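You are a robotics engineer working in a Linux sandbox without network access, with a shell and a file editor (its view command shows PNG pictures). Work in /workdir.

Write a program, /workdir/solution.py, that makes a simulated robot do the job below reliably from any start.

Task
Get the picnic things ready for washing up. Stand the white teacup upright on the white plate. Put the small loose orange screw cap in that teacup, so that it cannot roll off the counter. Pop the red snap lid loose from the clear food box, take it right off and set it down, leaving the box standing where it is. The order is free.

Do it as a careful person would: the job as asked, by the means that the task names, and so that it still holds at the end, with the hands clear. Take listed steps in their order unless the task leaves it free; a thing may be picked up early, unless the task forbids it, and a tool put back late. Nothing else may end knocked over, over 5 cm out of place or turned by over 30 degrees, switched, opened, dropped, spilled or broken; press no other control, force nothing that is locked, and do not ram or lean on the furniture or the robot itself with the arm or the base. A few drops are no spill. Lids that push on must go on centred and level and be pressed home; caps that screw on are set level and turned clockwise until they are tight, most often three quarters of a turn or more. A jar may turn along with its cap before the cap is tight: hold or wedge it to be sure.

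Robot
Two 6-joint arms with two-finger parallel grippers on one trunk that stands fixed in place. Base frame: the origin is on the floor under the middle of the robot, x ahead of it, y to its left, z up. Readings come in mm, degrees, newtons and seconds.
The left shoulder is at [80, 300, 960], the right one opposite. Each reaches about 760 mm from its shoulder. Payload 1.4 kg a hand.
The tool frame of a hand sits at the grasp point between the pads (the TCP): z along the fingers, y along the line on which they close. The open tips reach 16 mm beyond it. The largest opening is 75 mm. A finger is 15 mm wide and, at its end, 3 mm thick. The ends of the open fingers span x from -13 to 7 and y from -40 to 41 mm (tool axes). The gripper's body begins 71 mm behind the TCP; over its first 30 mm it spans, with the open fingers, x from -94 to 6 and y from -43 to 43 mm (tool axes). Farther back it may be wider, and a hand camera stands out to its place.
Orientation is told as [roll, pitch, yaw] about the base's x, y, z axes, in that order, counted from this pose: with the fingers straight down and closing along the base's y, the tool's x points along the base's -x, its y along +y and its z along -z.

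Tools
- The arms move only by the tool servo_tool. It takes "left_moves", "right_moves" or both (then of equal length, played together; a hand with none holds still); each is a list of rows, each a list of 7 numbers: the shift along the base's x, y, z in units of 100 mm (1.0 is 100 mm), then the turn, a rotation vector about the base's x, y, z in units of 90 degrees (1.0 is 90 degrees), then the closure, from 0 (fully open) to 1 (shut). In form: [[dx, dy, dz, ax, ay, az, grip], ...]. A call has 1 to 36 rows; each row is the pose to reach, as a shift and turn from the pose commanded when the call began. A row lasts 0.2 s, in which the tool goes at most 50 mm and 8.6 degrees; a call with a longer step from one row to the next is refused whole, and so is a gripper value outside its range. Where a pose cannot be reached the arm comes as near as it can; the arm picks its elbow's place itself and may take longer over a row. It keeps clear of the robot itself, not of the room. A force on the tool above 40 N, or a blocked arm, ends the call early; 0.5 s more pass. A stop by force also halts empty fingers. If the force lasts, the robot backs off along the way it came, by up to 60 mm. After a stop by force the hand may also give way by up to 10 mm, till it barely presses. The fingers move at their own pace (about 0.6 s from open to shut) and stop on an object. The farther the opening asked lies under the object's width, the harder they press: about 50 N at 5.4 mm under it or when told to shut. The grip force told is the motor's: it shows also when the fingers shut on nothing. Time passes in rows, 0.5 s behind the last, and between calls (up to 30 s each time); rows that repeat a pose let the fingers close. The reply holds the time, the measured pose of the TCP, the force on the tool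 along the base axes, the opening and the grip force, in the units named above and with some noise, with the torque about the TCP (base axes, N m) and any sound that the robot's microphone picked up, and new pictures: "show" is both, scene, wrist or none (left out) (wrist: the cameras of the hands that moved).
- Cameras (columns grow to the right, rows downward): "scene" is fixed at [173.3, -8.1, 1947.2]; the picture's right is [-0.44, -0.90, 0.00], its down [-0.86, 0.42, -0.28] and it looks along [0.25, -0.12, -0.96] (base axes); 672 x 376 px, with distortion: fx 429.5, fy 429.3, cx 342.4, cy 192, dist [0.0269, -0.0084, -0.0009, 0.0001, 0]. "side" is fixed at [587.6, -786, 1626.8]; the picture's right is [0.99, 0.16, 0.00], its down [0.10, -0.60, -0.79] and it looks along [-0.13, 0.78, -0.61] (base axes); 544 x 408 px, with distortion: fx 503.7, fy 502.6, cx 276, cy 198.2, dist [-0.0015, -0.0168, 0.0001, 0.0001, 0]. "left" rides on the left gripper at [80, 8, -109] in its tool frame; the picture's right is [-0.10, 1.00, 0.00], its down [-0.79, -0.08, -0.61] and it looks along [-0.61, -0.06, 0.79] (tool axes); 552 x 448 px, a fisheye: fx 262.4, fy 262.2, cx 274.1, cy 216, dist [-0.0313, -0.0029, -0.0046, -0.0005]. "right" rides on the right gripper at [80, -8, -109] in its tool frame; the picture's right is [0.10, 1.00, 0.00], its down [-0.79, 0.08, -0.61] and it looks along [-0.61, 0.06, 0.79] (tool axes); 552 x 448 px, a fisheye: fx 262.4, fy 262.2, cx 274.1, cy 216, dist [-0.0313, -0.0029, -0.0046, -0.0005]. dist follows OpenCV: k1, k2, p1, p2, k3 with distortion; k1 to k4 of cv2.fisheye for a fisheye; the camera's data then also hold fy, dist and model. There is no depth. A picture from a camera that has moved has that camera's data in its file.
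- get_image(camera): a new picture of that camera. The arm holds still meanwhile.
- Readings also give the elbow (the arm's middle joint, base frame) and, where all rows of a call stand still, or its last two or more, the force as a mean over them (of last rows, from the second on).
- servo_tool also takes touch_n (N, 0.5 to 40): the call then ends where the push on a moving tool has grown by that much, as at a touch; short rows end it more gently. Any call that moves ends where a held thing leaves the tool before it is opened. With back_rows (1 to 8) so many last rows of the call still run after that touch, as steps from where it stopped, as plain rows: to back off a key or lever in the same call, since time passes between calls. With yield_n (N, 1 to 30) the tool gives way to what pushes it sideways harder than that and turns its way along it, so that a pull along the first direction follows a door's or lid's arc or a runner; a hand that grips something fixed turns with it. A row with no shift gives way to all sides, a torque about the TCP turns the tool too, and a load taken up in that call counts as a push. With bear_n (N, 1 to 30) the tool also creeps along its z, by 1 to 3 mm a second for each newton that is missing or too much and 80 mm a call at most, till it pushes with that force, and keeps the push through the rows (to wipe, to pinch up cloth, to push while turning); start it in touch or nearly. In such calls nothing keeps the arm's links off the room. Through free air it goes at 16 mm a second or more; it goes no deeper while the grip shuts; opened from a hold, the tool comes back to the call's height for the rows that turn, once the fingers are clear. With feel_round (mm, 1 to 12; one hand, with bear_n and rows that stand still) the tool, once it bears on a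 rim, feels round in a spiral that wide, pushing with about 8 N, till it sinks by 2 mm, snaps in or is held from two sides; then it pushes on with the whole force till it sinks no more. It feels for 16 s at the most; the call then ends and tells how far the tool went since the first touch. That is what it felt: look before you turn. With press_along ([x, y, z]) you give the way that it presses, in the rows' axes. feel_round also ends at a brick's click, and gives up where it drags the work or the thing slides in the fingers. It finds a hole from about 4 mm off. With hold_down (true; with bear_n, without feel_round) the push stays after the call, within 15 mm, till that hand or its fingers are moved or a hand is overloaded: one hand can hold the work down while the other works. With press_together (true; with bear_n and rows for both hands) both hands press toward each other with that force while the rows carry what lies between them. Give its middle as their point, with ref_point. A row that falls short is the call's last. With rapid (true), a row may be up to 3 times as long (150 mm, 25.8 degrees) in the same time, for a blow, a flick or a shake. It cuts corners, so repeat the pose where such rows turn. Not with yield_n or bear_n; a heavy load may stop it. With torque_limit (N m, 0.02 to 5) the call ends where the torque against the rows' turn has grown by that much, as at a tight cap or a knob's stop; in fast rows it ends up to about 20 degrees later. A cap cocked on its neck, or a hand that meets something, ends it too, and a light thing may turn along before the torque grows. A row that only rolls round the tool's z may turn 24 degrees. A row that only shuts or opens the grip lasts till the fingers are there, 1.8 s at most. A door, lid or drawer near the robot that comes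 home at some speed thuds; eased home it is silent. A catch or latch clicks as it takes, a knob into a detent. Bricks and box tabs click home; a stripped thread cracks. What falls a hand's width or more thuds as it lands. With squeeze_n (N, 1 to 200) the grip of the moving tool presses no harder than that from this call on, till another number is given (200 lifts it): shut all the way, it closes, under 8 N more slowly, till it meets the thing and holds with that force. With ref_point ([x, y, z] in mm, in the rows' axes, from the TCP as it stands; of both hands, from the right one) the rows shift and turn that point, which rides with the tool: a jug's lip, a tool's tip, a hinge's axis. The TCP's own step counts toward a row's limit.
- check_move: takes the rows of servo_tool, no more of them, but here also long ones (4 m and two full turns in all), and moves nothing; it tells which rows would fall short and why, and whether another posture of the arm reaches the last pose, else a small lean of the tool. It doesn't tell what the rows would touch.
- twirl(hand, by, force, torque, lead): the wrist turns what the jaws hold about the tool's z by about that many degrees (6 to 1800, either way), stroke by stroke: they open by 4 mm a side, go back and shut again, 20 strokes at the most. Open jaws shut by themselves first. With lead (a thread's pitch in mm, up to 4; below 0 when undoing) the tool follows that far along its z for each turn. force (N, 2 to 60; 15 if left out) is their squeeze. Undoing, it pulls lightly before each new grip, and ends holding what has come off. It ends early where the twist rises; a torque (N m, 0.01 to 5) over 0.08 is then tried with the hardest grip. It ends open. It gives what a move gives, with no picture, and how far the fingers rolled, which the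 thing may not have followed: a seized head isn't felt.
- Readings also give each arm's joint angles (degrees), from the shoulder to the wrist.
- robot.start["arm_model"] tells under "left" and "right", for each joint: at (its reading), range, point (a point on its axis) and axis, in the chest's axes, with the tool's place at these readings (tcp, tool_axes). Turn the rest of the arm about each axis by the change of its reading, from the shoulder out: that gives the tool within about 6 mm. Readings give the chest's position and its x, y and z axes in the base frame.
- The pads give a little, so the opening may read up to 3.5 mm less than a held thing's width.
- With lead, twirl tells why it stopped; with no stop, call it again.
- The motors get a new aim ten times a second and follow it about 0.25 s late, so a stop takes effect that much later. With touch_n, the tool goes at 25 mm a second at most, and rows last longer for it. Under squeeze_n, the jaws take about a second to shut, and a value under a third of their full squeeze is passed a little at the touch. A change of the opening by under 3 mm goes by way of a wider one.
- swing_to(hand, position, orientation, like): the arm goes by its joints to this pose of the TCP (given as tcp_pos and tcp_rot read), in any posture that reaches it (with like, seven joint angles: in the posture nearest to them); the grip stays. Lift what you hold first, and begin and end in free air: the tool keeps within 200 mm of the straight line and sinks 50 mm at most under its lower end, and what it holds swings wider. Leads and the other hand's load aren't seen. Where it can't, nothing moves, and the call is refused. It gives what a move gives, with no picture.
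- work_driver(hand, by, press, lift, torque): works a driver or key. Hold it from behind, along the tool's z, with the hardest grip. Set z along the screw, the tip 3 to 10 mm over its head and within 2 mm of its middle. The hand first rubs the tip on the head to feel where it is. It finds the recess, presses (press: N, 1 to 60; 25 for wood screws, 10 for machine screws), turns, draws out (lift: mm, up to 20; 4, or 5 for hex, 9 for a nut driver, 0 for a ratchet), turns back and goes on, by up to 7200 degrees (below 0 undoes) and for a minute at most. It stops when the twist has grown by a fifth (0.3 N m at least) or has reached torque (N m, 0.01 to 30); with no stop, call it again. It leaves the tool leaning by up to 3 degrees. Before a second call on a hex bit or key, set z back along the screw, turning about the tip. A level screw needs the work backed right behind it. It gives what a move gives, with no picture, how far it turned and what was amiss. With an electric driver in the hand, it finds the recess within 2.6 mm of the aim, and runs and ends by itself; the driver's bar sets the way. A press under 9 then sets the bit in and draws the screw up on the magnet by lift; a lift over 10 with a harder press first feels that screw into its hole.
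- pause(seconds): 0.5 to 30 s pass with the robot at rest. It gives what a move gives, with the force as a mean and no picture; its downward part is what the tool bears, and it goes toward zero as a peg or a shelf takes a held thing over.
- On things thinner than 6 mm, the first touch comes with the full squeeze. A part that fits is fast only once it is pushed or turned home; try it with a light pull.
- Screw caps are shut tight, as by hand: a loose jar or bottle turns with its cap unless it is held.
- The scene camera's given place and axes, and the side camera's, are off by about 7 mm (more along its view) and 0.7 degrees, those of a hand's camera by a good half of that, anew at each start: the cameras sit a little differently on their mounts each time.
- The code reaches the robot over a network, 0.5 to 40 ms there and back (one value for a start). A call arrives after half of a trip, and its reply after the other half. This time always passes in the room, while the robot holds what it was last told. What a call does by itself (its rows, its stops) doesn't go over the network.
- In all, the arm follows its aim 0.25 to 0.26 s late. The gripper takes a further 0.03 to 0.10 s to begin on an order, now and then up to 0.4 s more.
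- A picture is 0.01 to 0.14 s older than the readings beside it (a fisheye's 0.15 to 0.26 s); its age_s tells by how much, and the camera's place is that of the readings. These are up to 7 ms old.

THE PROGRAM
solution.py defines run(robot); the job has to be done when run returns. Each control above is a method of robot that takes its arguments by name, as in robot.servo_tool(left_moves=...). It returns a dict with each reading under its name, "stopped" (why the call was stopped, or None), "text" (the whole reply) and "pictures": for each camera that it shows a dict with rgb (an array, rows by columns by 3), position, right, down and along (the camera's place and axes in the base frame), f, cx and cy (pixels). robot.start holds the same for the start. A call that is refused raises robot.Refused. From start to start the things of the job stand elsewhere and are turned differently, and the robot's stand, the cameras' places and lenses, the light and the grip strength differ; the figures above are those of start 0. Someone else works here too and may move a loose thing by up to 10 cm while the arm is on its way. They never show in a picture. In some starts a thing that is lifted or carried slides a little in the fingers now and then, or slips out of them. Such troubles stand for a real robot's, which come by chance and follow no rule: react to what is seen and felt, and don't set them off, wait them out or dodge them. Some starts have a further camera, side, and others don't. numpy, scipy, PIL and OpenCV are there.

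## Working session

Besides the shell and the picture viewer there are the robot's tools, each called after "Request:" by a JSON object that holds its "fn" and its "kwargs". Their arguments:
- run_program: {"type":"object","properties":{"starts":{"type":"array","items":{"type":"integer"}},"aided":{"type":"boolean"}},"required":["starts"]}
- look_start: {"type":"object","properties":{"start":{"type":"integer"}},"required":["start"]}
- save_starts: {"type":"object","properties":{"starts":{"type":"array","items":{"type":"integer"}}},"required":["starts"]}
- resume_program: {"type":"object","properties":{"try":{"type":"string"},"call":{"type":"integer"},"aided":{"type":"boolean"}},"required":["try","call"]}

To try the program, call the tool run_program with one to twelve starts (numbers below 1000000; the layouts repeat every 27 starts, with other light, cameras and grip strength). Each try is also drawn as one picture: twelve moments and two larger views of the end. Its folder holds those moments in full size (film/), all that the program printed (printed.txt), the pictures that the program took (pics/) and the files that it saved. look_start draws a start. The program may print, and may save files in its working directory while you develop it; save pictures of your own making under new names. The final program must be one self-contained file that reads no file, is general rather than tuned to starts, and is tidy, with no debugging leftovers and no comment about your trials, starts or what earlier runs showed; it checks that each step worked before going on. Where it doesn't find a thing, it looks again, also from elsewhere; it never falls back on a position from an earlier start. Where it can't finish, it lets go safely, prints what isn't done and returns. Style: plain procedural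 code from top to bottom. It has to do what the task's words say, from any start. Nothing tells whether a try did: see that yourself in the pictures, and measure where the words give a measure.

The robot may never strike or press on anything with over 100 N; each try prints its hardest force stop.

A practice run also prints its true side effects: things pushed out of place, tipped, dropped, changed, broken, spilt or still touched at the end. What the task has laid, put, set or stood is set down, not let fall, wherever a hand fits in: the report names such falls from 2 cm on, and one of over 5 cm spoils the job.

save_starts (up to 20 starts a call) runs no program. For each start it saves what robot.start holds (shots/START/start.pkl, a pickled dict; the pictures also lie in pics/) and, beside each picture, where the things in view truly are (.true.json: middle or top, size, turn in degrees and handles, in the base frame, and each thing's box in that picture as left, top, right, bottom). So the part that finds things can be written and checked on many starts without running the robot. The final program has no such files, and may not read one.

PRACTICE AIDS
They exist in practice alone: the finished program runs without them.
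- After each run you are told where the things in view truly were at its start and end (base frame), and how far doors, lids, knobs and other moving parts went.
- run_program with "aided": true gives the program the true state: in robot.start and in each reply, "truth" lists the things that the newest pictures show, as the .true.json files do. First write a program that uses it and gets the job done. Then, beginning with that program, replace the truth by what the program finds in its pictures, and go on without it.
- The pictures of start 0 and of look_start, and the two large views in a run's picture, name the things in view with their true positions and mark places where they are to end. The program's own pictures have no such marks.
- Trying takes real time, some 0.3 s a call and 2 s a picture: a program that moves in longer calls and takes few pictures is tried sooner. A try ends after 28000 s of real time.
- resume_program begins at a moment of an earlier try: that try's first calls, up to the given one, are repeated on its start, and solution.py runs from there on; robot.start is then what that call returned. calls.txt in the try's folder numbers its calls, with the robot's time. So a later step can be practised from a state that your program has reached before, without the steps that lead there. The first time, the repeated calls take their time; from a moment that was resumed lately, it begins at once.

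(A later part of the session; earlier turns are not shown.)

Request:
{"fn": "run_program", "kwargs": {"starts": [132,133,134,135,136,137,138,139,140,141,142,143], "aided": false}}

```text
start 132: the program ran to its end; ended at 148 s after 95 calls; force stops 0; side effects: none; picture: runs/056_start132/film.png
truly, at the start (base frame, mm): teacup middle [603.0, 247.0, 945.0], turned -171.0 degrees; side plate middle [553.0, 36.0, 924.0], turned 90.0 degrees; orange bottle cap middle [442.0, -154.0, 922.0], turned -151.0 degrees; food box middle [580.0, -250.0, 944.0], turned -90.0 degrees; blue snack bag middle [482.0, 606.0, 940.0], turned 166.0 degrees; lid middle [580.0, -250.0, 973.0], turned -90.0 degrees; towel drawer middle [629.0, 399.0, 783.0], slid to -0.0 (shut 0.0, open 450.0)
truly, at the end (base frame, mm): teacup middle [538.0, 40.0, 951.0], turned 165.0 degrees; side plate middle [553.0, 36.0, 924.0], turned 90.0 degrees; orange bottle cap middle [554.0, 34.0, 935.0], turned -132.0 degrees; food box middle [579.0, -245.0, 944.0], turned -90.0 degrees; blue snack bag middle [482.0, 606.0, 940.0], turned 166.0 degrees; lid middle [469.0, -270.0, 927.0], turned -88.0 degrees
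truly, parts that move: towel drawer slides from 0 (shut) to 450 (open) mm: -0 at the start, -0 to -0 on the way, -0 at the end; kettle switch turns from 0 (shut) to 14 (open) degrees: 0 at the start, 0 to 0 on the way, 0 at the end; kettle lid turns from 0 (shut) to 82 (open) degrees: -0 at the start, -0 to -0 on the way, -0 at the end; kitchen scale tare button slides from 0 (shut) to 2 (open) mm: -0 at the start, -0 to -0 on the way, -0 at the end; toaster cancel button slides from 0 (shut) to 2 (open) mm: -0 at the start, -0 to -0 on the way, -0 at the end; toaster browning dial turns from 0 (shut) to 250 (open) degrees: 100 at the start, 100 to 100 on the way, 100 at the end

start 133: the program ran to its end; ended at 178 s after 113 calls; force stops 0; side effects: none; picture: runs/056_start133/film.png
truly, at the start (base frame, mm): teacup middle [505.0, 270.0, 945.0], turned 148.0 degrees; side plate middle [522.0, 0.0, 924.0], turned -74.0 degrees; orange bottle cap middle [504.0, -176.0, 922.0], turned -68.0 degrees; food box middle [580.0, -250.0, 944.0], turned -90.0 degrees; blue snack bag middle [482.0, 606.0, 940.0], turned 166.0 degrees; lid middle [580.0, -250.0, 973.0], turned -90.0 degrees; towel drawer middle [629.0, 399.0, 783.0], slid to -0.0 (shut 0.0, open 450.0)
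truly, at the end (base frame, mm): teacup middle [515.0, 11.0, 951.0], turned 100.0 degrees; side plate middle [522.0, 0.0, 924.0], turned -74.0 degrees; orange bottle cap middle [513.0, 5.0, 935.0], turned -30.0 degrees; food box middle [580.0, -245.0, 944.0], turned -93.0 degrees; blue snack bag middle [482.0, 606.0, 940.0], turned 166.0 degrees; lid middle [463.0, -213.0, 927.0], turned -93.0 degrees
truly, parts that move: towel drawer slides from 0 (shut) to 450 (open) mm: -0 at the start, -0 to -0 on the way, -0 at the end; kitchen scale tare button slides from 0 (shut) to 2 (open) mm: -0 at the start, -0 to -0 on the way, -0 at the end; kettle switch turns from 0 (shut) to 14 (open) degrees: 0 at the start, 0 to 0 on the way, 0 at the end; kettle lid turns from 0 (shut) to 82 (open) degrees: -0 at the start, -0 to -0 on the way, -0 at the end; toaster cancel button slides from 0 (shut) to 2 (open) mm: -0 at the start, -0 to -0 on the way, -0 at the end; toaster browning dial turns from 0 (shut) to 250 (open) degrees: 100 at the start, 100 to 100 on the way, 100 at the end

start 134: the program ran to its end; ended at 154 s after 101 calls; force stops 0; side effects: none; picture: runs/056_start134/film.png
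truly, at the start (base frame, mm): teacup middle [534.0, 281.0, 945.0], turned 75.0 degrees; side plate middle [620.0, 90.0, 924.0], turned -90.0 degrees; orange bottle cap middle [476.0, -158.0, 922.0], turned -92.0 degrees; food box middle [580.0, -150.0, 944.0], turned -90.0 degrees
truly, at the end (base frame, mm): teacup middle [626.0, 93.0, 951.0], turned 30.0 degrees; side plate middle [620.0, 90.0, 924.0], turned -90.0 degrees; orange bottle cap middle [609.0, 92.0, 935.0], turned -94.0 degrees; food box middle [579.0, -145.0, 944.0], turned -92.0 degrees; blue snack bag middle [482.0, 706.0, 940.0], turned 166.0 degrees; lid middle [471.0, -130.0, 927.0], turned -92.0 degrees
truly, parts that move: kettle switch turns from 0 (shut) to 14 (open) degrees: 0 at the start, 0 to 0 on the way, 0 at the end; kitchen scale tare button slides from 0 (shut) to 2 (open) mm: -0 at the start, -0 to -0 on the way, -0 at the end; kettle lid turns from 0 (shut) to 82 (open) degrees: -0 at the start, -0 to -0 on the way, -0 at the end; toaster browning dial turns from 0 (shut) to 250 (open) degrees: 100 at the start, 100 to 100 on the way, 100 at the end; toaster cancel button slides from 0 (shut) to 2 (open) mm: -0 at the start, -0 to -0 on the way, -0 at the end

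start 135: the program ran to its end; ended at 158 s after 101 calls; force stops 0; side effects: none; picture: runs/056_start135/film.png
truly, at the start (base frame, mm): teacup middle [444.0, 112.0, 945.0], turned -178.0 degrees; side plate middle [620.0, -10.0, 924.0], turned -90.0 degrees; orange bottle cap middle [481.0, -83.0, 922.0], turned 51.0 degrees; food box middle [580.0, -250.0, 944.0], turned -90.0 degrees; blue snack bag middle [482.0, 606.0, 940.0], turned 166.0 degrees; lid middle [580.0, -250.0, 973.0], turned -90.0 degrees; towel drawer middle [629.0, 399.0, 783.0], slid to -0.0 (shut 0.0, open 450.0)
truly, at the end (base frame, mm): teacup middle [615.0, -5.0, 951.0], turned 140.0 degrees; side plate middle [620.0, -10.0, 924.0], turned -90.0 degrees; orange bottle cap middle [619.0, -9.0, 935.0], turned 21.0 degrees; food box middle [579.0, -246.0, 944.0], turned -93.0 degrees; blue snack bag middle [482.0, 606.0, 940.0], turned 166.0 degrees; lid middle [469.0, -196.0, 927.0], turned -92.0 degrees
truly, parts that move: towel drawer slides from 0 (shut) to 450 (open) mm: -0 at the start, -0 to -0 on the way, -0 at the end; kettle switch turns from 0 (shut) to 14 (open) degrees: 0 at the start, 0 to 0 on the way, 0 at the end; kettle lid turns from 0 (shut) to 82 (open) degrees: -0 at the start, -0 to -0 on the way, -0 at the end; kitchen scale tare button slides from 0 (shut) to 2 (open) mm: -0 at the start, -0 to -0 on the way, -0 at the end; toaster cancel button slides from 0 (shut) to 2 (open) mm: -0 at the start, -0 to -0 on the way, -0 at the end

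start 136: the program ran to its end; ended at 183 s after 118 calls; force stops 0; side effects: none; picture: runs/056_start136/film.png
truly, at the start (base frame, mm): teacup middle [494.0, 277.0, 945.0], turned 148.0 degrees; side plate middle [620.0, -10.0, 924.0], turned -90.0 degrees; orange bottle cap middle [471.0, -185.0, 922.0], turned 104.0 degrees; food box middle [580.0, -250.0, 944.0], turned -90.0 degrees; blue snack bag middle [482.0, 606.0, 940.0], turned 166.0 degrees; lid middle [580.0, -250.0, 973.0], turned -90.0 degrees; towel drawer middle [629.0, 399.0, 783.0], slid to -0.0 (shut 0.0, open 450.0)
truly, at the end (base frame, mm): teacup middle [609.0, -2.0, 951.0], turned 114.0 degrees; side plate middle [620.0, -10.0, 924.0], turned -90.0 degrees; orange bottle cap middle [607.0, -11.0, 935.0], turned 117.0 degrees; food box middle [582.0, -245.0, 944.0], turned -91.0 degrees; blue snack bag middle [482.0, 606.0, 940.0], turned 166.0 degrees; lid middle [466.0, -224.0, 927.0], turned -90.0 degrees
truly, parts that move: towel drawer slides from 0 (shut) to 450 (open) mm: -0 at the start, -0 to -0 on the way, -0 at the end; kettle switch turns from 0 (shut) to 14 (open) degrees: 0 at the start, 0 to 0 on the way, 0 at the end; kettle lid turns from 0 (shut) to 82 (open) degrees: -0 at the start, -0 to -0 on the way, -0 at the end; kitchen scale tare button slides from 0 (shut) to 2 (open) mm: -0 at the start, -0 to -0 on the way, -0 at the end; toaster cancel button slides from 0 (shut) to 2 (open) mm: -0 at the start, -0 to -0 on the way, -0 at the end; toaster browning dial turns from 0 (shut) to 250 (open) degrees: 100 at the start, 100 to 100 on the way, 100 at the end

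start 137: the program ran to its end; ended at 155 s after 96 calls; force stops 0; side effects: none; picture: runs/056_start137/film.png
truly, at the start (base frame, mm): teacup middle [500.0, 328.0, 945.0], turned 72.0 degrees; side plate middle [620.0, 90.0, 924.0], turned -90.0 degrees; orange bottle cap middle [479.0, -137.0, 922.0], turned 24.0 degrees; food box middle [580.0, -150.0, 944.0], turned -90.0 degrees; blue snack bag middle [482.0, 706.0, 940.0], turned 166.0 degrees
truly, at the end (base frame, mm): teacup middle [626.0, 93.0, 951.0], turned 29.0 degrees; side plate middle [620.0, 90.0, 924.0], turned -90.0 degrees; orange bottle cap middle [609.0, 90.0, 935.0], turned 29.0 degrees; food box middle [579.0, -145.0, 944.0], turned -87.0 degrees; blue snack bag middle [482.0, 706.0, 940.0], turned 166.0 degrees; lid middle [467.0, -142.0, 927.0], turned -86.0 degrees
truly, parts that move: kettle switch turns from 0 (shut) to 14 (open) degrees: 0 at the start, 0 to 0 on the way, 0 at the end; kitchen scale tare button slides from 0 (shut) to 2 (open) mm: -0 at the start, -0 to -0 on the way, -0 at the end; kettle lid turns from 0 (shut) to 82 (open) degrees: -0 at the start, -0 to -0 on the way, -0 at the end; towel drawer slides from 0 (shut) to 450 (open) mm: -0 at the start, -0 to -0 on the way, -0 at the end; toaster browning dial turns from 0 (shut) to 250 (open) degrees: 100 at the start, 100 to 100 on the way, 100 at the end; toaster cancel button slides from 0 (shut) to 2 (open) mm: -0 at the start, -0 to -0 on the way, -0 at the end

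start 138: the program ran to its end; ended at 151 s after 96 calls; force stops 0; side effects: none; picture: runs/056_start138/film.png
truly, at the start (base frame, mm): teacup middle [607.0, 277.0, 945.0], turned 9.0 degrees; side plate middle [540.0, 109.0, 924.0], turned 91.0 degrees; orange bottle cap middle [496.0, -64.0, 922.0], turned -62.0 degrees; food box middle [580.0, -200.0, 944.0], turned -90.0 degrees; blue snack bag middle [482.0, 656.0, 940.0], turned 166.0 degrees; towel drawer middle [629.0, 449.0, 783.0], slid to -0.0 (shut 0.0, open 450.0); lid middle [580.0, -200.0, 973.0], turned -90.0 degrees
truly, at the end (base frame, mm): teacup middle [549.0, 113.0, 951.0], turned 8.0 degrees; side plate middle [540.0, 109.0, 924.0], turned 91.0 degrees; orange bottle cap middle [544.0, 108.0, 935.0], turned -27.0 degrees; food box middle [581.0, -197.0, 944.0], turned -89.0 degrees; blue snack bag middle [482.0, 656.0, 940.0], turned 166.0 degrees; lid middle [462.0, -173.0, 927.0], turned -88.0 degrees
truly, parts that move: towel drawer slides from 0 (shut) to 450 (open) mm: -0 at the start, -0 to -0 on the way, -0 at the end; kettle switch turns from 0 (shut) to 14 (open) degrees: 0 at the start, 0 to 0 on the way, 0 at the end; kitchen scale tare button slides from 0 (shut) to 2 (open) mm: -0 at the start, -0 to -0 on the way, -0 at the end; kettle lid turns from 0 (shut) to 82 (open) degrees: -0 at the start, -0 to -0 on the way, -0 at the end; toaster cancel button slides from 0 (shut) to 2 (open) mm: -0 at the start, -0 to -0 on the way, -0 at the end; toaster browning dial turns from 0 (shut) to 250 (open) degrees: 100 at the start, 100 to 100 on the way, 100 at the end

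start 139: the program ran to its end; ended at 148 s after 96 calls; force stops 0; side effects: none; picture: runs/056_start139/film.png
truly, at the start (base frame, mm): teacup middle [522.0, 211.0, 945.0], turned -142.0 degrees; side plate middle [558.0, 15.0, 924.0], turned -82.0 degrees; orange bottle cap middle [464.0, -189.0, 922.0], turned 20.0 degrees; food box middle [580.0, -250.0, 944.0], turned -90.0 degrees; blue snack bag middle [482.0, 606.0, 940.0], turned 166.0 degrees; lid middle [580.0, -250.0, 973.0], turned -90.0 degrees; towel drawer middle [629.0, 399.0, 783.0], slid to -0.0 (shut 0.0, open 450.0)
truly, at the end (base frame, mm): teacup middle [550.0, 9.0, 951.0], turned -143.0 degrees; side plate middle [558.0, 15.0, 924.0], turned -82.0 degrees; orange bottle cap middle [554.0, 18.0, 935.0], turned 64.0 degrees; food box middle [581.0, -246.0, 944.0], turned -90.0 degrees; blue snack bag middle [482.0, 606.0, 940.0], turned 166.0 degrees; lid middle [468.0, -225.0, 927.0], turned -87.0 degrees
truly, parts that move: towel drawer slides from 0 (shut) to 450 (open) mm: -0 at the start, -0 to -0 on the way, -0 at the end; kettle switch turns from 0 (shut) to 14 (open) degrees: 0 at the start, 0 to 0 on the way, 0 at the end; kettle lid turns from 0 (shut) to 82 (open) degrees: -0 at the start, -0 to -0 on the way, -0 at the end; kitchen scale tare button slides from 0 (shut) to 2 (open) mm: -0 at the start, -0 to -0 on the way, -0 at the end; toaster browning dial turns from 0 (shut) to 250 (open) degrees: 100 at the start, 100 to 100 on the way, 100 at the end; toaster cancel button slides from 0 (shut) to 2 (open) mm: -0 at the start, -0 to -0 on the way, -0 at the end

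start 140: the program ran to its end; ended at 211 s after 133 calls; force stops 0; side effects: none; picture: runs/056_start140/film.png
truly, at the start (base frame, mm): teacup middle [578.0, 220.0, 945.0], turned -60.0 degrees; side plate middle [629.0, -100.0, 924.0], turned 94.0 degrees; orange bottle cap middle [499.0, -262.0, 922.0], turned 114.0 degrees; food box middle [580.0, -300.0, 944.0], turned -90.0 degrees; blue snack bag middle [482.0, 556.0, 940.0], turned 166.0 degrees; lid middle [580.0, -300.0, 973.0], turned -90.0 degrees; towel drawer middle [629.0, 349.0, 783.0], slid to -0.0 (shut 0.0, open 450.0)
truly, at the end (base frame, mm): teacup middle [638.0, -110.0, 951.0], turned -100.0 degrees; side plate middle [629.0, -100.0, 924.0], turned 94.0 degrees; orange bottle cap middle [643.0, -102.0, 935.0], turned 132.0 degrees; food box middle [586.0, -294.0, 944.0], turned -95.0 degrees; blue snack bag middle [482.0, 556.0, 940.0], turned 166.0 degrees; lid middle [472.0, -265.0, 927.0], turned -95.0 degrees
truly, parts that move: towel drawer slides from 0 (shut) to 450 (open) mm: -0 at the start, -0 to -0 on the way, -0 at the end; kitchen scale tare button slides from 0 (shut) to 2 (open) mm: -0 at the start, -0 to -0 on the way, -0 at the end; kettle switch turns from 0 (shut) to 14 (open) degrees: 0 at the start, 0 to 0 on the way, 0 at the end; kettle lid turns from 0 (shut) to 82 (open) degrees: -0 at the start, -0 to -0 on the way, -0 at the end; toaster cancel button slides from 0 (shut) to 2 (open) mm: -0 at the start, -0 to -0 on the way, -0 at the end; toaster browning dial turns from 0 (shut) to 250 (open) degrees: 100 at the start, 100 to 100 on the way, 100 at the end

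start 141: the program ran to its end; ended at 210 s after 131 calls; force stops 0; side effects: none; picture: runs/056_start141/film.png
truly, at the start (base frame, mm): teacup middle [476.0, 152.0, 945.0], turned 160.0 degrees; side plate middle [639.0, -99.0, 924.0], turned 179.0 degrees; orange bottle cap middle [497.0, -252.0, 922.0], turned -13.0 degrees; food box middle [580.0, -300.0, 944.0], turned -90.0 degrees; blue snack bag middle [482.0, 556.0, 940.0], turned 166.0 degrees; lid middle [580.0, -300.0, 973.0], turned -90.0 degrees; towel drawer middle [629.0, 349.0, 783.0], slid to -0.0 (shut 0.0, open 450.0)
truly, at the end (base frame, mm): teacup middle [637.0, -93.0, 951.0], turned 106.0 degrees; side plate middle [639.0, -99.0, 924.0], turned 179.0 degrees; orange bottle cap middle [637.0, -98.0, 935.0], turned -16.0 degrees; food box middle [582.0, -295.0, 944.0], turned -88.0 degrees; blue snack bag middle [482.0, 556.0, 940.0], turned 166.0 degrees; lid middle [465.0, -312.0, 927.0], turned -87.0 degrees
truly, parts that move: towel drawer slides from 0 (shut) to 450 (open) mm: -0 at the start, -0 to -0 on the way, -0 at the end; kitchen scale tare button slides from 0 (shut) to 2 (open) mm: -0 at the start, -0 to -0 on the way, -0 at the end; kettle switch turns from 0 (shut) to 14 (open) degrees: 0 at the start, 0 to 0 on the way, 0 at the end; kettle lid turns from 0 (shut) to 82 (open) degrees: -0 at the start, -0 to -0 on the way, -0 at the end; toaster browning dial turns from 0 (shut) to 250 (open) degrees: 100 at the start, 100 to 100 on the way, 100 at the end; toaster cancel button slides from 0 (shut) to 2 (open) mm: -0 at the start, -0 to -0 on the way, -0 at the end
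Trouble: the cup is no longer where it was.

start 142: the program ran to its end; ended at 146 s after 93 calls; force stops 0; side effects: none; picture: runs/056_start142/film.png
truly, at the start (base frame, mm): teacup middle [520.0, 261.0, 945.0], turned 80.0 degrees; side plate middle [497.0, 22.0, 924.0], turned 67.0 degrees; orange bottle cap middle [458.0, -195.0, 922.0], turned -107.0 degrees; food box middle [580.0, -250.0, 944.0], turned -90.0 degrees; blue snack bag middle [482.0, 606.0, 940.0], turned 166.0 degrees; lid middle [580.0, -250.0, 973.0], turned -90.0 degrees; towel drawer middle [629.0, 399.0, 783.0], slid to -0.0 (shut 0.0, open 450.0)
truly, at the end (base frame, mm): teacup middle [503.0, 31.0, 951.0], turned 35.0 degrees; side plate middle [497.0, 22.0, 924.0], turned 67.0 degrees; orange bottle cap middle [491.0, 29.0, 935.0], turned -113.0 degrees; food box middle [579.0, -246.0, 944.0], turned -93.0 degrees; blue snack bag middle [482.0, 606.0, 940.0], turned 166.0 degrees; lid middle [460.0, -208.0, 927.0], turned -93.0 degrees
truly, parts that move: towel drawer slides from 0 (shut) to 450 (open) mm: -0 at the start, -0 to -0 on the way, -0 at the end; kettle switch turns from 0 (shut) to 14 (open) degrees: 0 at the start, 0 to 0 on the way, 0 at the end; kettle lid turns from 0 (shut) to 82 (open) degrees: -0 at the start, -0 to -0 on the way, -0 at the end; kitchen scale tare button slides from 0 (shut) to 2 (open) mm: -0 at the start, -0 to -0 on the way, -0 at the end; toaster cancel button slides from 0 (shut) to 2 (open) mm: -0 at the start, -0 to -0 on the way, -0 at the end; toaster browning dial turns from 0 (shut) to 250 (open) degrees: 100 at the start, 100 to 100 on the way, 100 at the end

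start 143: the program ran to its end; ended at 151 s after 96 calls; force stops 0; side effects: none; picture: runs/056_start143/film.png
truly, at the start (base frame, mm): teacup middle [558.0, 203.0, 945.0], turned -124.0 degrees; side plate middle [640.0, -42.0, 924.0], turned 173.0 degrees; orange bottle cap middle [455.0, -73.0, 922.0], turned -125.0 degrees; food box middle [580.0, -250.0, 944.0], turned -90.0 degrees; blue snack bag middle [482.0, 606.0, 940.0], turned 166.0 degrees; lid middle [580.0, -250.0, 973.0], turned -90.0 degrees; towel drawer middle [629.0, 399.0, 783.0], slid to -0.0 (shut 0.0, open 450.0)
truly, at the end (base frame, mm): teacup middle [644.0, -54.0, 951.0], turned -104.0 degrees; side plate middle [640.0, -42.0, 924.0], turned 173.0 degrees; orange bottle cap middle [649.0, -43.0, 935.0], turned -73.0 degrees; food box middle [581.0, -248.0, 944.0], turned -92.0 degrees; blue snack bag middle [482.0, 606.0, 940.0], turned 166.0 degrees; lid middle [463.0, -214.0, 927.0], turned -92.0 degrees
truly, parts that move: towel drawer slides from 0 (shut) to 450 (open) mm: -0 at the start, -0 to -0 on the way, -0 at the end; kettle switch turns from 0 (shut) to 14 (open) degrees: 0 at the start, 0 to 0 on the way, 0 at the end; kettle lid turns from 0 (shut) to 82 (open) degrees: -0 at the start, -0 to -0 on the way, -0 at the end; kitchen scale tare button slides from 0 (shut) to 2 (open) mm: -0 at the start, -0 to -0 on the way, -0 at the end; toaster cancel button slides from 0 (shut) to 2 (open) mm: -0 at the start, -0 to -0 on the way, -0 at the end; toaster browning dial turns from 0 (shut) to 250 (open) degrees: 100 at the start, 100 to 100 on the way, 100 at the end
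```

```bash
cd /workdir && cp solution.py dev/final_v1.py && ls runs/056_start141/film | tail -4; ls runs/056_start141/pics | tr '\n' ' ' | cut -c1-1500; echo; cat > dev/ends.py <<'E'
import glob,sys,cv2,numpy as np
ims=[]
for r in sorted(glob.glob(f'/workdir/runs/{sys.argv[1]}_*')):
    f=sorted(glob.glob(r+'/pics/*scene.png'))[-1];im=cv2.imread(f);im=cv2.resize(im,(504,282),interpolation=cv2.INTER_AREA)
    cv2.putText(im,r.split('start')[-1],(4,20),0,.7,(0,255,255),2);ims.append(im)
while len(ims)%3:ims.append(ims[0]*0)
cv2.imwrite('/workdir/dev/a.png',np.vstack([np.hstack(ims[i:i+3]) for i in range(0,len(ims),3)]))
E
python3 dev/ends.py 056; sed -n 1,75p runs/056_start141/calls.txt | cut -c1-110
```

```text
08_128s.png
09_154s.png
10_177s.png
11_210s.png
000_left.json 000_left.png 000_right.json 000_right.png 000_scene.json 000_scene.png 000_side.json 000_side.png 004_scene.json 004_scene.png 007_right.json 007_right.png 008_scene.json 008_scene.png 010_right.json 010_right.png 011_scene.json 011_scene.png 017_right.json 017_right.png 028_left.json 028_left.png 029_scene.json 029_scene.png 031_left.json 031_left.png 032_scene.json 032_scene.png 038_left.json 038_left.png 039_scene.json 039_scene.png 048_scene.json 048_scene.png 052_left.json 052_left.png 053_scene.json 053_scene.png 055_left.json 055_left.png 056_scene.json 056_scene.png 062_left.json 062_left.png 063_scene.json 063_scene.png 067_left.json 067_left.png 068_scene.json 068_scene.png 073_left.json 073_left.png 075_scene.json 075_scene.png 079_right.json 079_right.png 080_scene.json 080_scene.png 082_right.json 082_right.png 083_scene.json 083_scene.png 089_right.json 089_right.png 093_right.json 093_right.png 094_scene.json 094_scene.png 101_scene.json 101_scene.png 104_right.json 104_right.png 105_scene.json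 105_scene.png 108_right.json 108_right.png 126_right.json 126_right.png 127_scene.json 127_scene.png 130_right.json 130_right.png 131_scene.json 131_scene.png 133_right.json 133_right.png 135_right.json 135_right.png 137_right.json 137_right.png 142_right.json 142_right.png 144_right.json 144_right.png 151_scene.json 151_scene.png 

1 3.3 s servo_tool
2 5.9 s servo_tool
3 5.9 s get_image
4 11.3 s servo_tool
5 11.3 s get_image
6 11.7 s get_image
7 13.5 s servo_tool
8 13.5 s get_image
9 13.9 s get_image
10 15.9 s servo_tool
11 18.9 s servo_tool
12 20.4 s servo_tool
13 23.6 s servo_tool
14 23.6 s get_image
15 25.9 s servo_tool
16 27.2 s servo_tool
17 29.6 s servo_tool
18 34.4 s servo_tool
19 35.3 s servo_tool
20 39.9 s servo_tool
21 41.3 s servo_tool
22 41.3 s get_image
23 41.7 s get_image
24 43.5 s servo_tool
25 43.5 s get_image
26 44.0 s get_image
27 46.0 s servo_tool
28 48.9 s servo_tool
29 50.3 s servo_tool
30 53.5 s servo_tool
31 53.5 s get_image
32 53.9 s get_image
33 57.0 s servo_tool
34 59.0 s servo_tool
35 60.3 s servo_tool
36 62.7 s servo_tool
37 67.3 s servo_tool
38 68.7 s servo_tool
39 68.7 s get_image
40 75.0 s servo_tool
41 76.3 s servo_tool
42 76.4 s get_image
43 76.7 s get_image
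44 78.6 s servo_tool
45 78.6 s get_image
46 79.0 s get_image
47 80.8 s servo_tool
48 83.7 s servo_tool
49 85.1 s servo_tool
50 88.2 s servo_tool
51 88.2 s get_image
52 88.6 s get_image
53 89.9 s servo_tool
54 90.9 s servo_tool
55 91.8 s servo_tool
56 91.9 s get_image
57 92.2 s get_image
58 95.6 s servo_tool
59 96.9 s servo_tool
60 99.5 s servo_tool
61 99.5 s get_image
62 103.1 s servo_tool
63 103.2 s get_image
64 108.5 s servo_tool
65 111.7 s servo_tool
66 111.7 s get_image
67 111.9 s get_image
68 113.2 s servo_tool
69 113.3 s get_image
70 113.5 s get_image
71 115.6 s servo_tool
72 117.8 s servo_tool
73 120.2 s servo_tool
74 121.3 s servo_tool
75 121.3 s get_image
```

View /workdir/dev/a.png

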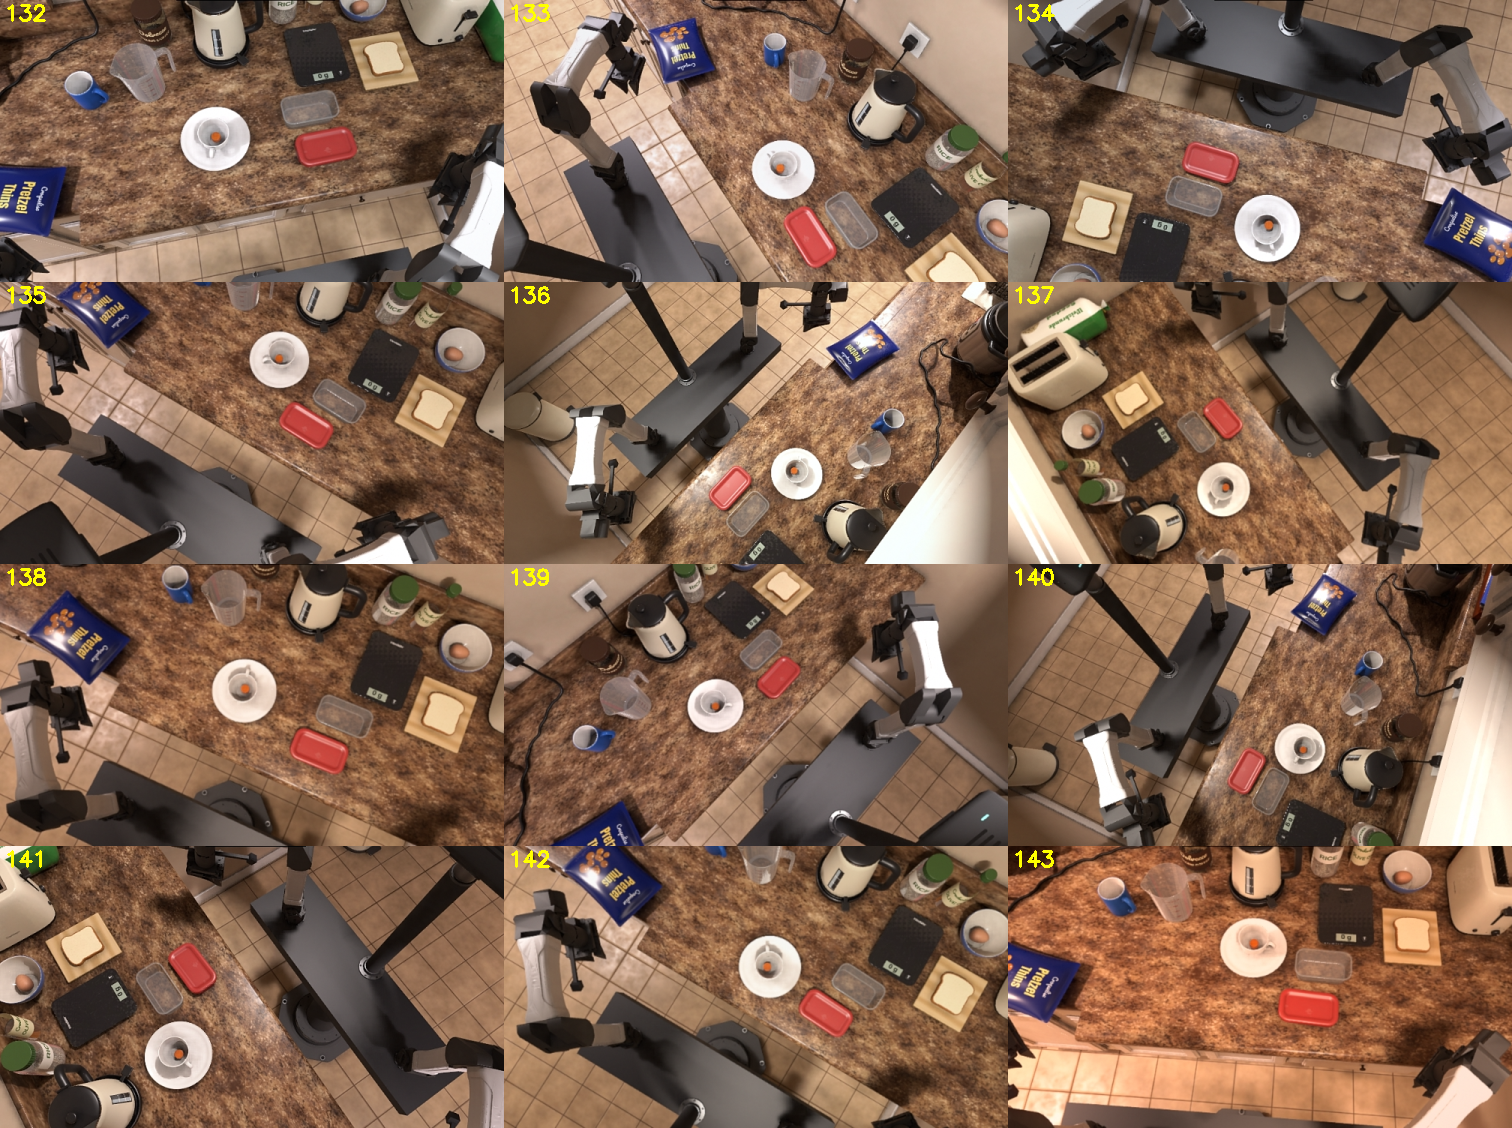

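```bash
cd /workdir; cmp solution.py dev/final_v1.py && echo same; wc solution.py; ls runs | tail -15; cat runs/056_start141/printed.txt; ls runs/056_start141/pics | tr '\n' ' '
```

```text
same
 1543  8702 67336 solution.py
054_start131
055_start58
055_start61
056_start132
056_start133
056_start134
056_start135
056_start136
056_start137
056_start138
056_start139
056_start140
056_start141
056_start142
056_start143
Trouble: the cup is no longer where it was.
000_left.json 000_left.png 000_right.json 000_right.png 000_scene.json 000_scene.png 000_side.json 000_side.png 004_scene.json 004_scene.png 007_right.json 007_right.png 008_scene.json 008_scene.png 010_right.json 010_right.png 011_scene.json 011_scene.png 017_right.json 017_right.png 028_left.json 028_left.png 029_scene.json 029_scene.png 031_left.json 031_left.png 032_scene.json 032_scene.png 038_left.json 038_left.png 039_scene.json 039_scene.png 048_scene.json 048_scene.png 052_left.json 052_left.png 053_scene.json 053_scene.png 055_left.json 055_left.png 056_scene.json 056_scene.png 062_left.json 062_left.png 063_scene.json 063_scene.png 067_left.json 067_left.png 068_scene.json 068_scene.png 073_left.json 073_left.png 075_scene.json 075_scene.png 079_right.json 079_right.png 080_scene.json 080_scene.png 082_right.json 082_right.png 083_scene.json 083_scene.png 089_right.json 089_right.png 093_right.json 093_right.png 094_scene.json 094_scene.png 101_scene.json 101_scene.png 104_right.json 104_right.png 105_scene.json 105_scene.png 108_right.json 108_right.png 126_right.json 126_right.png 127_scene.json 127_scene.png 130_right.json 130_right.png 131_scene.json 131_scene.png 133_right.json 133_right.png 135_right.json 135_right.png 137_right.json 137_right.png 142_right.json 142_right.png 144_right.json 144_right.png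 151_scene.json 151_scene.png 
```

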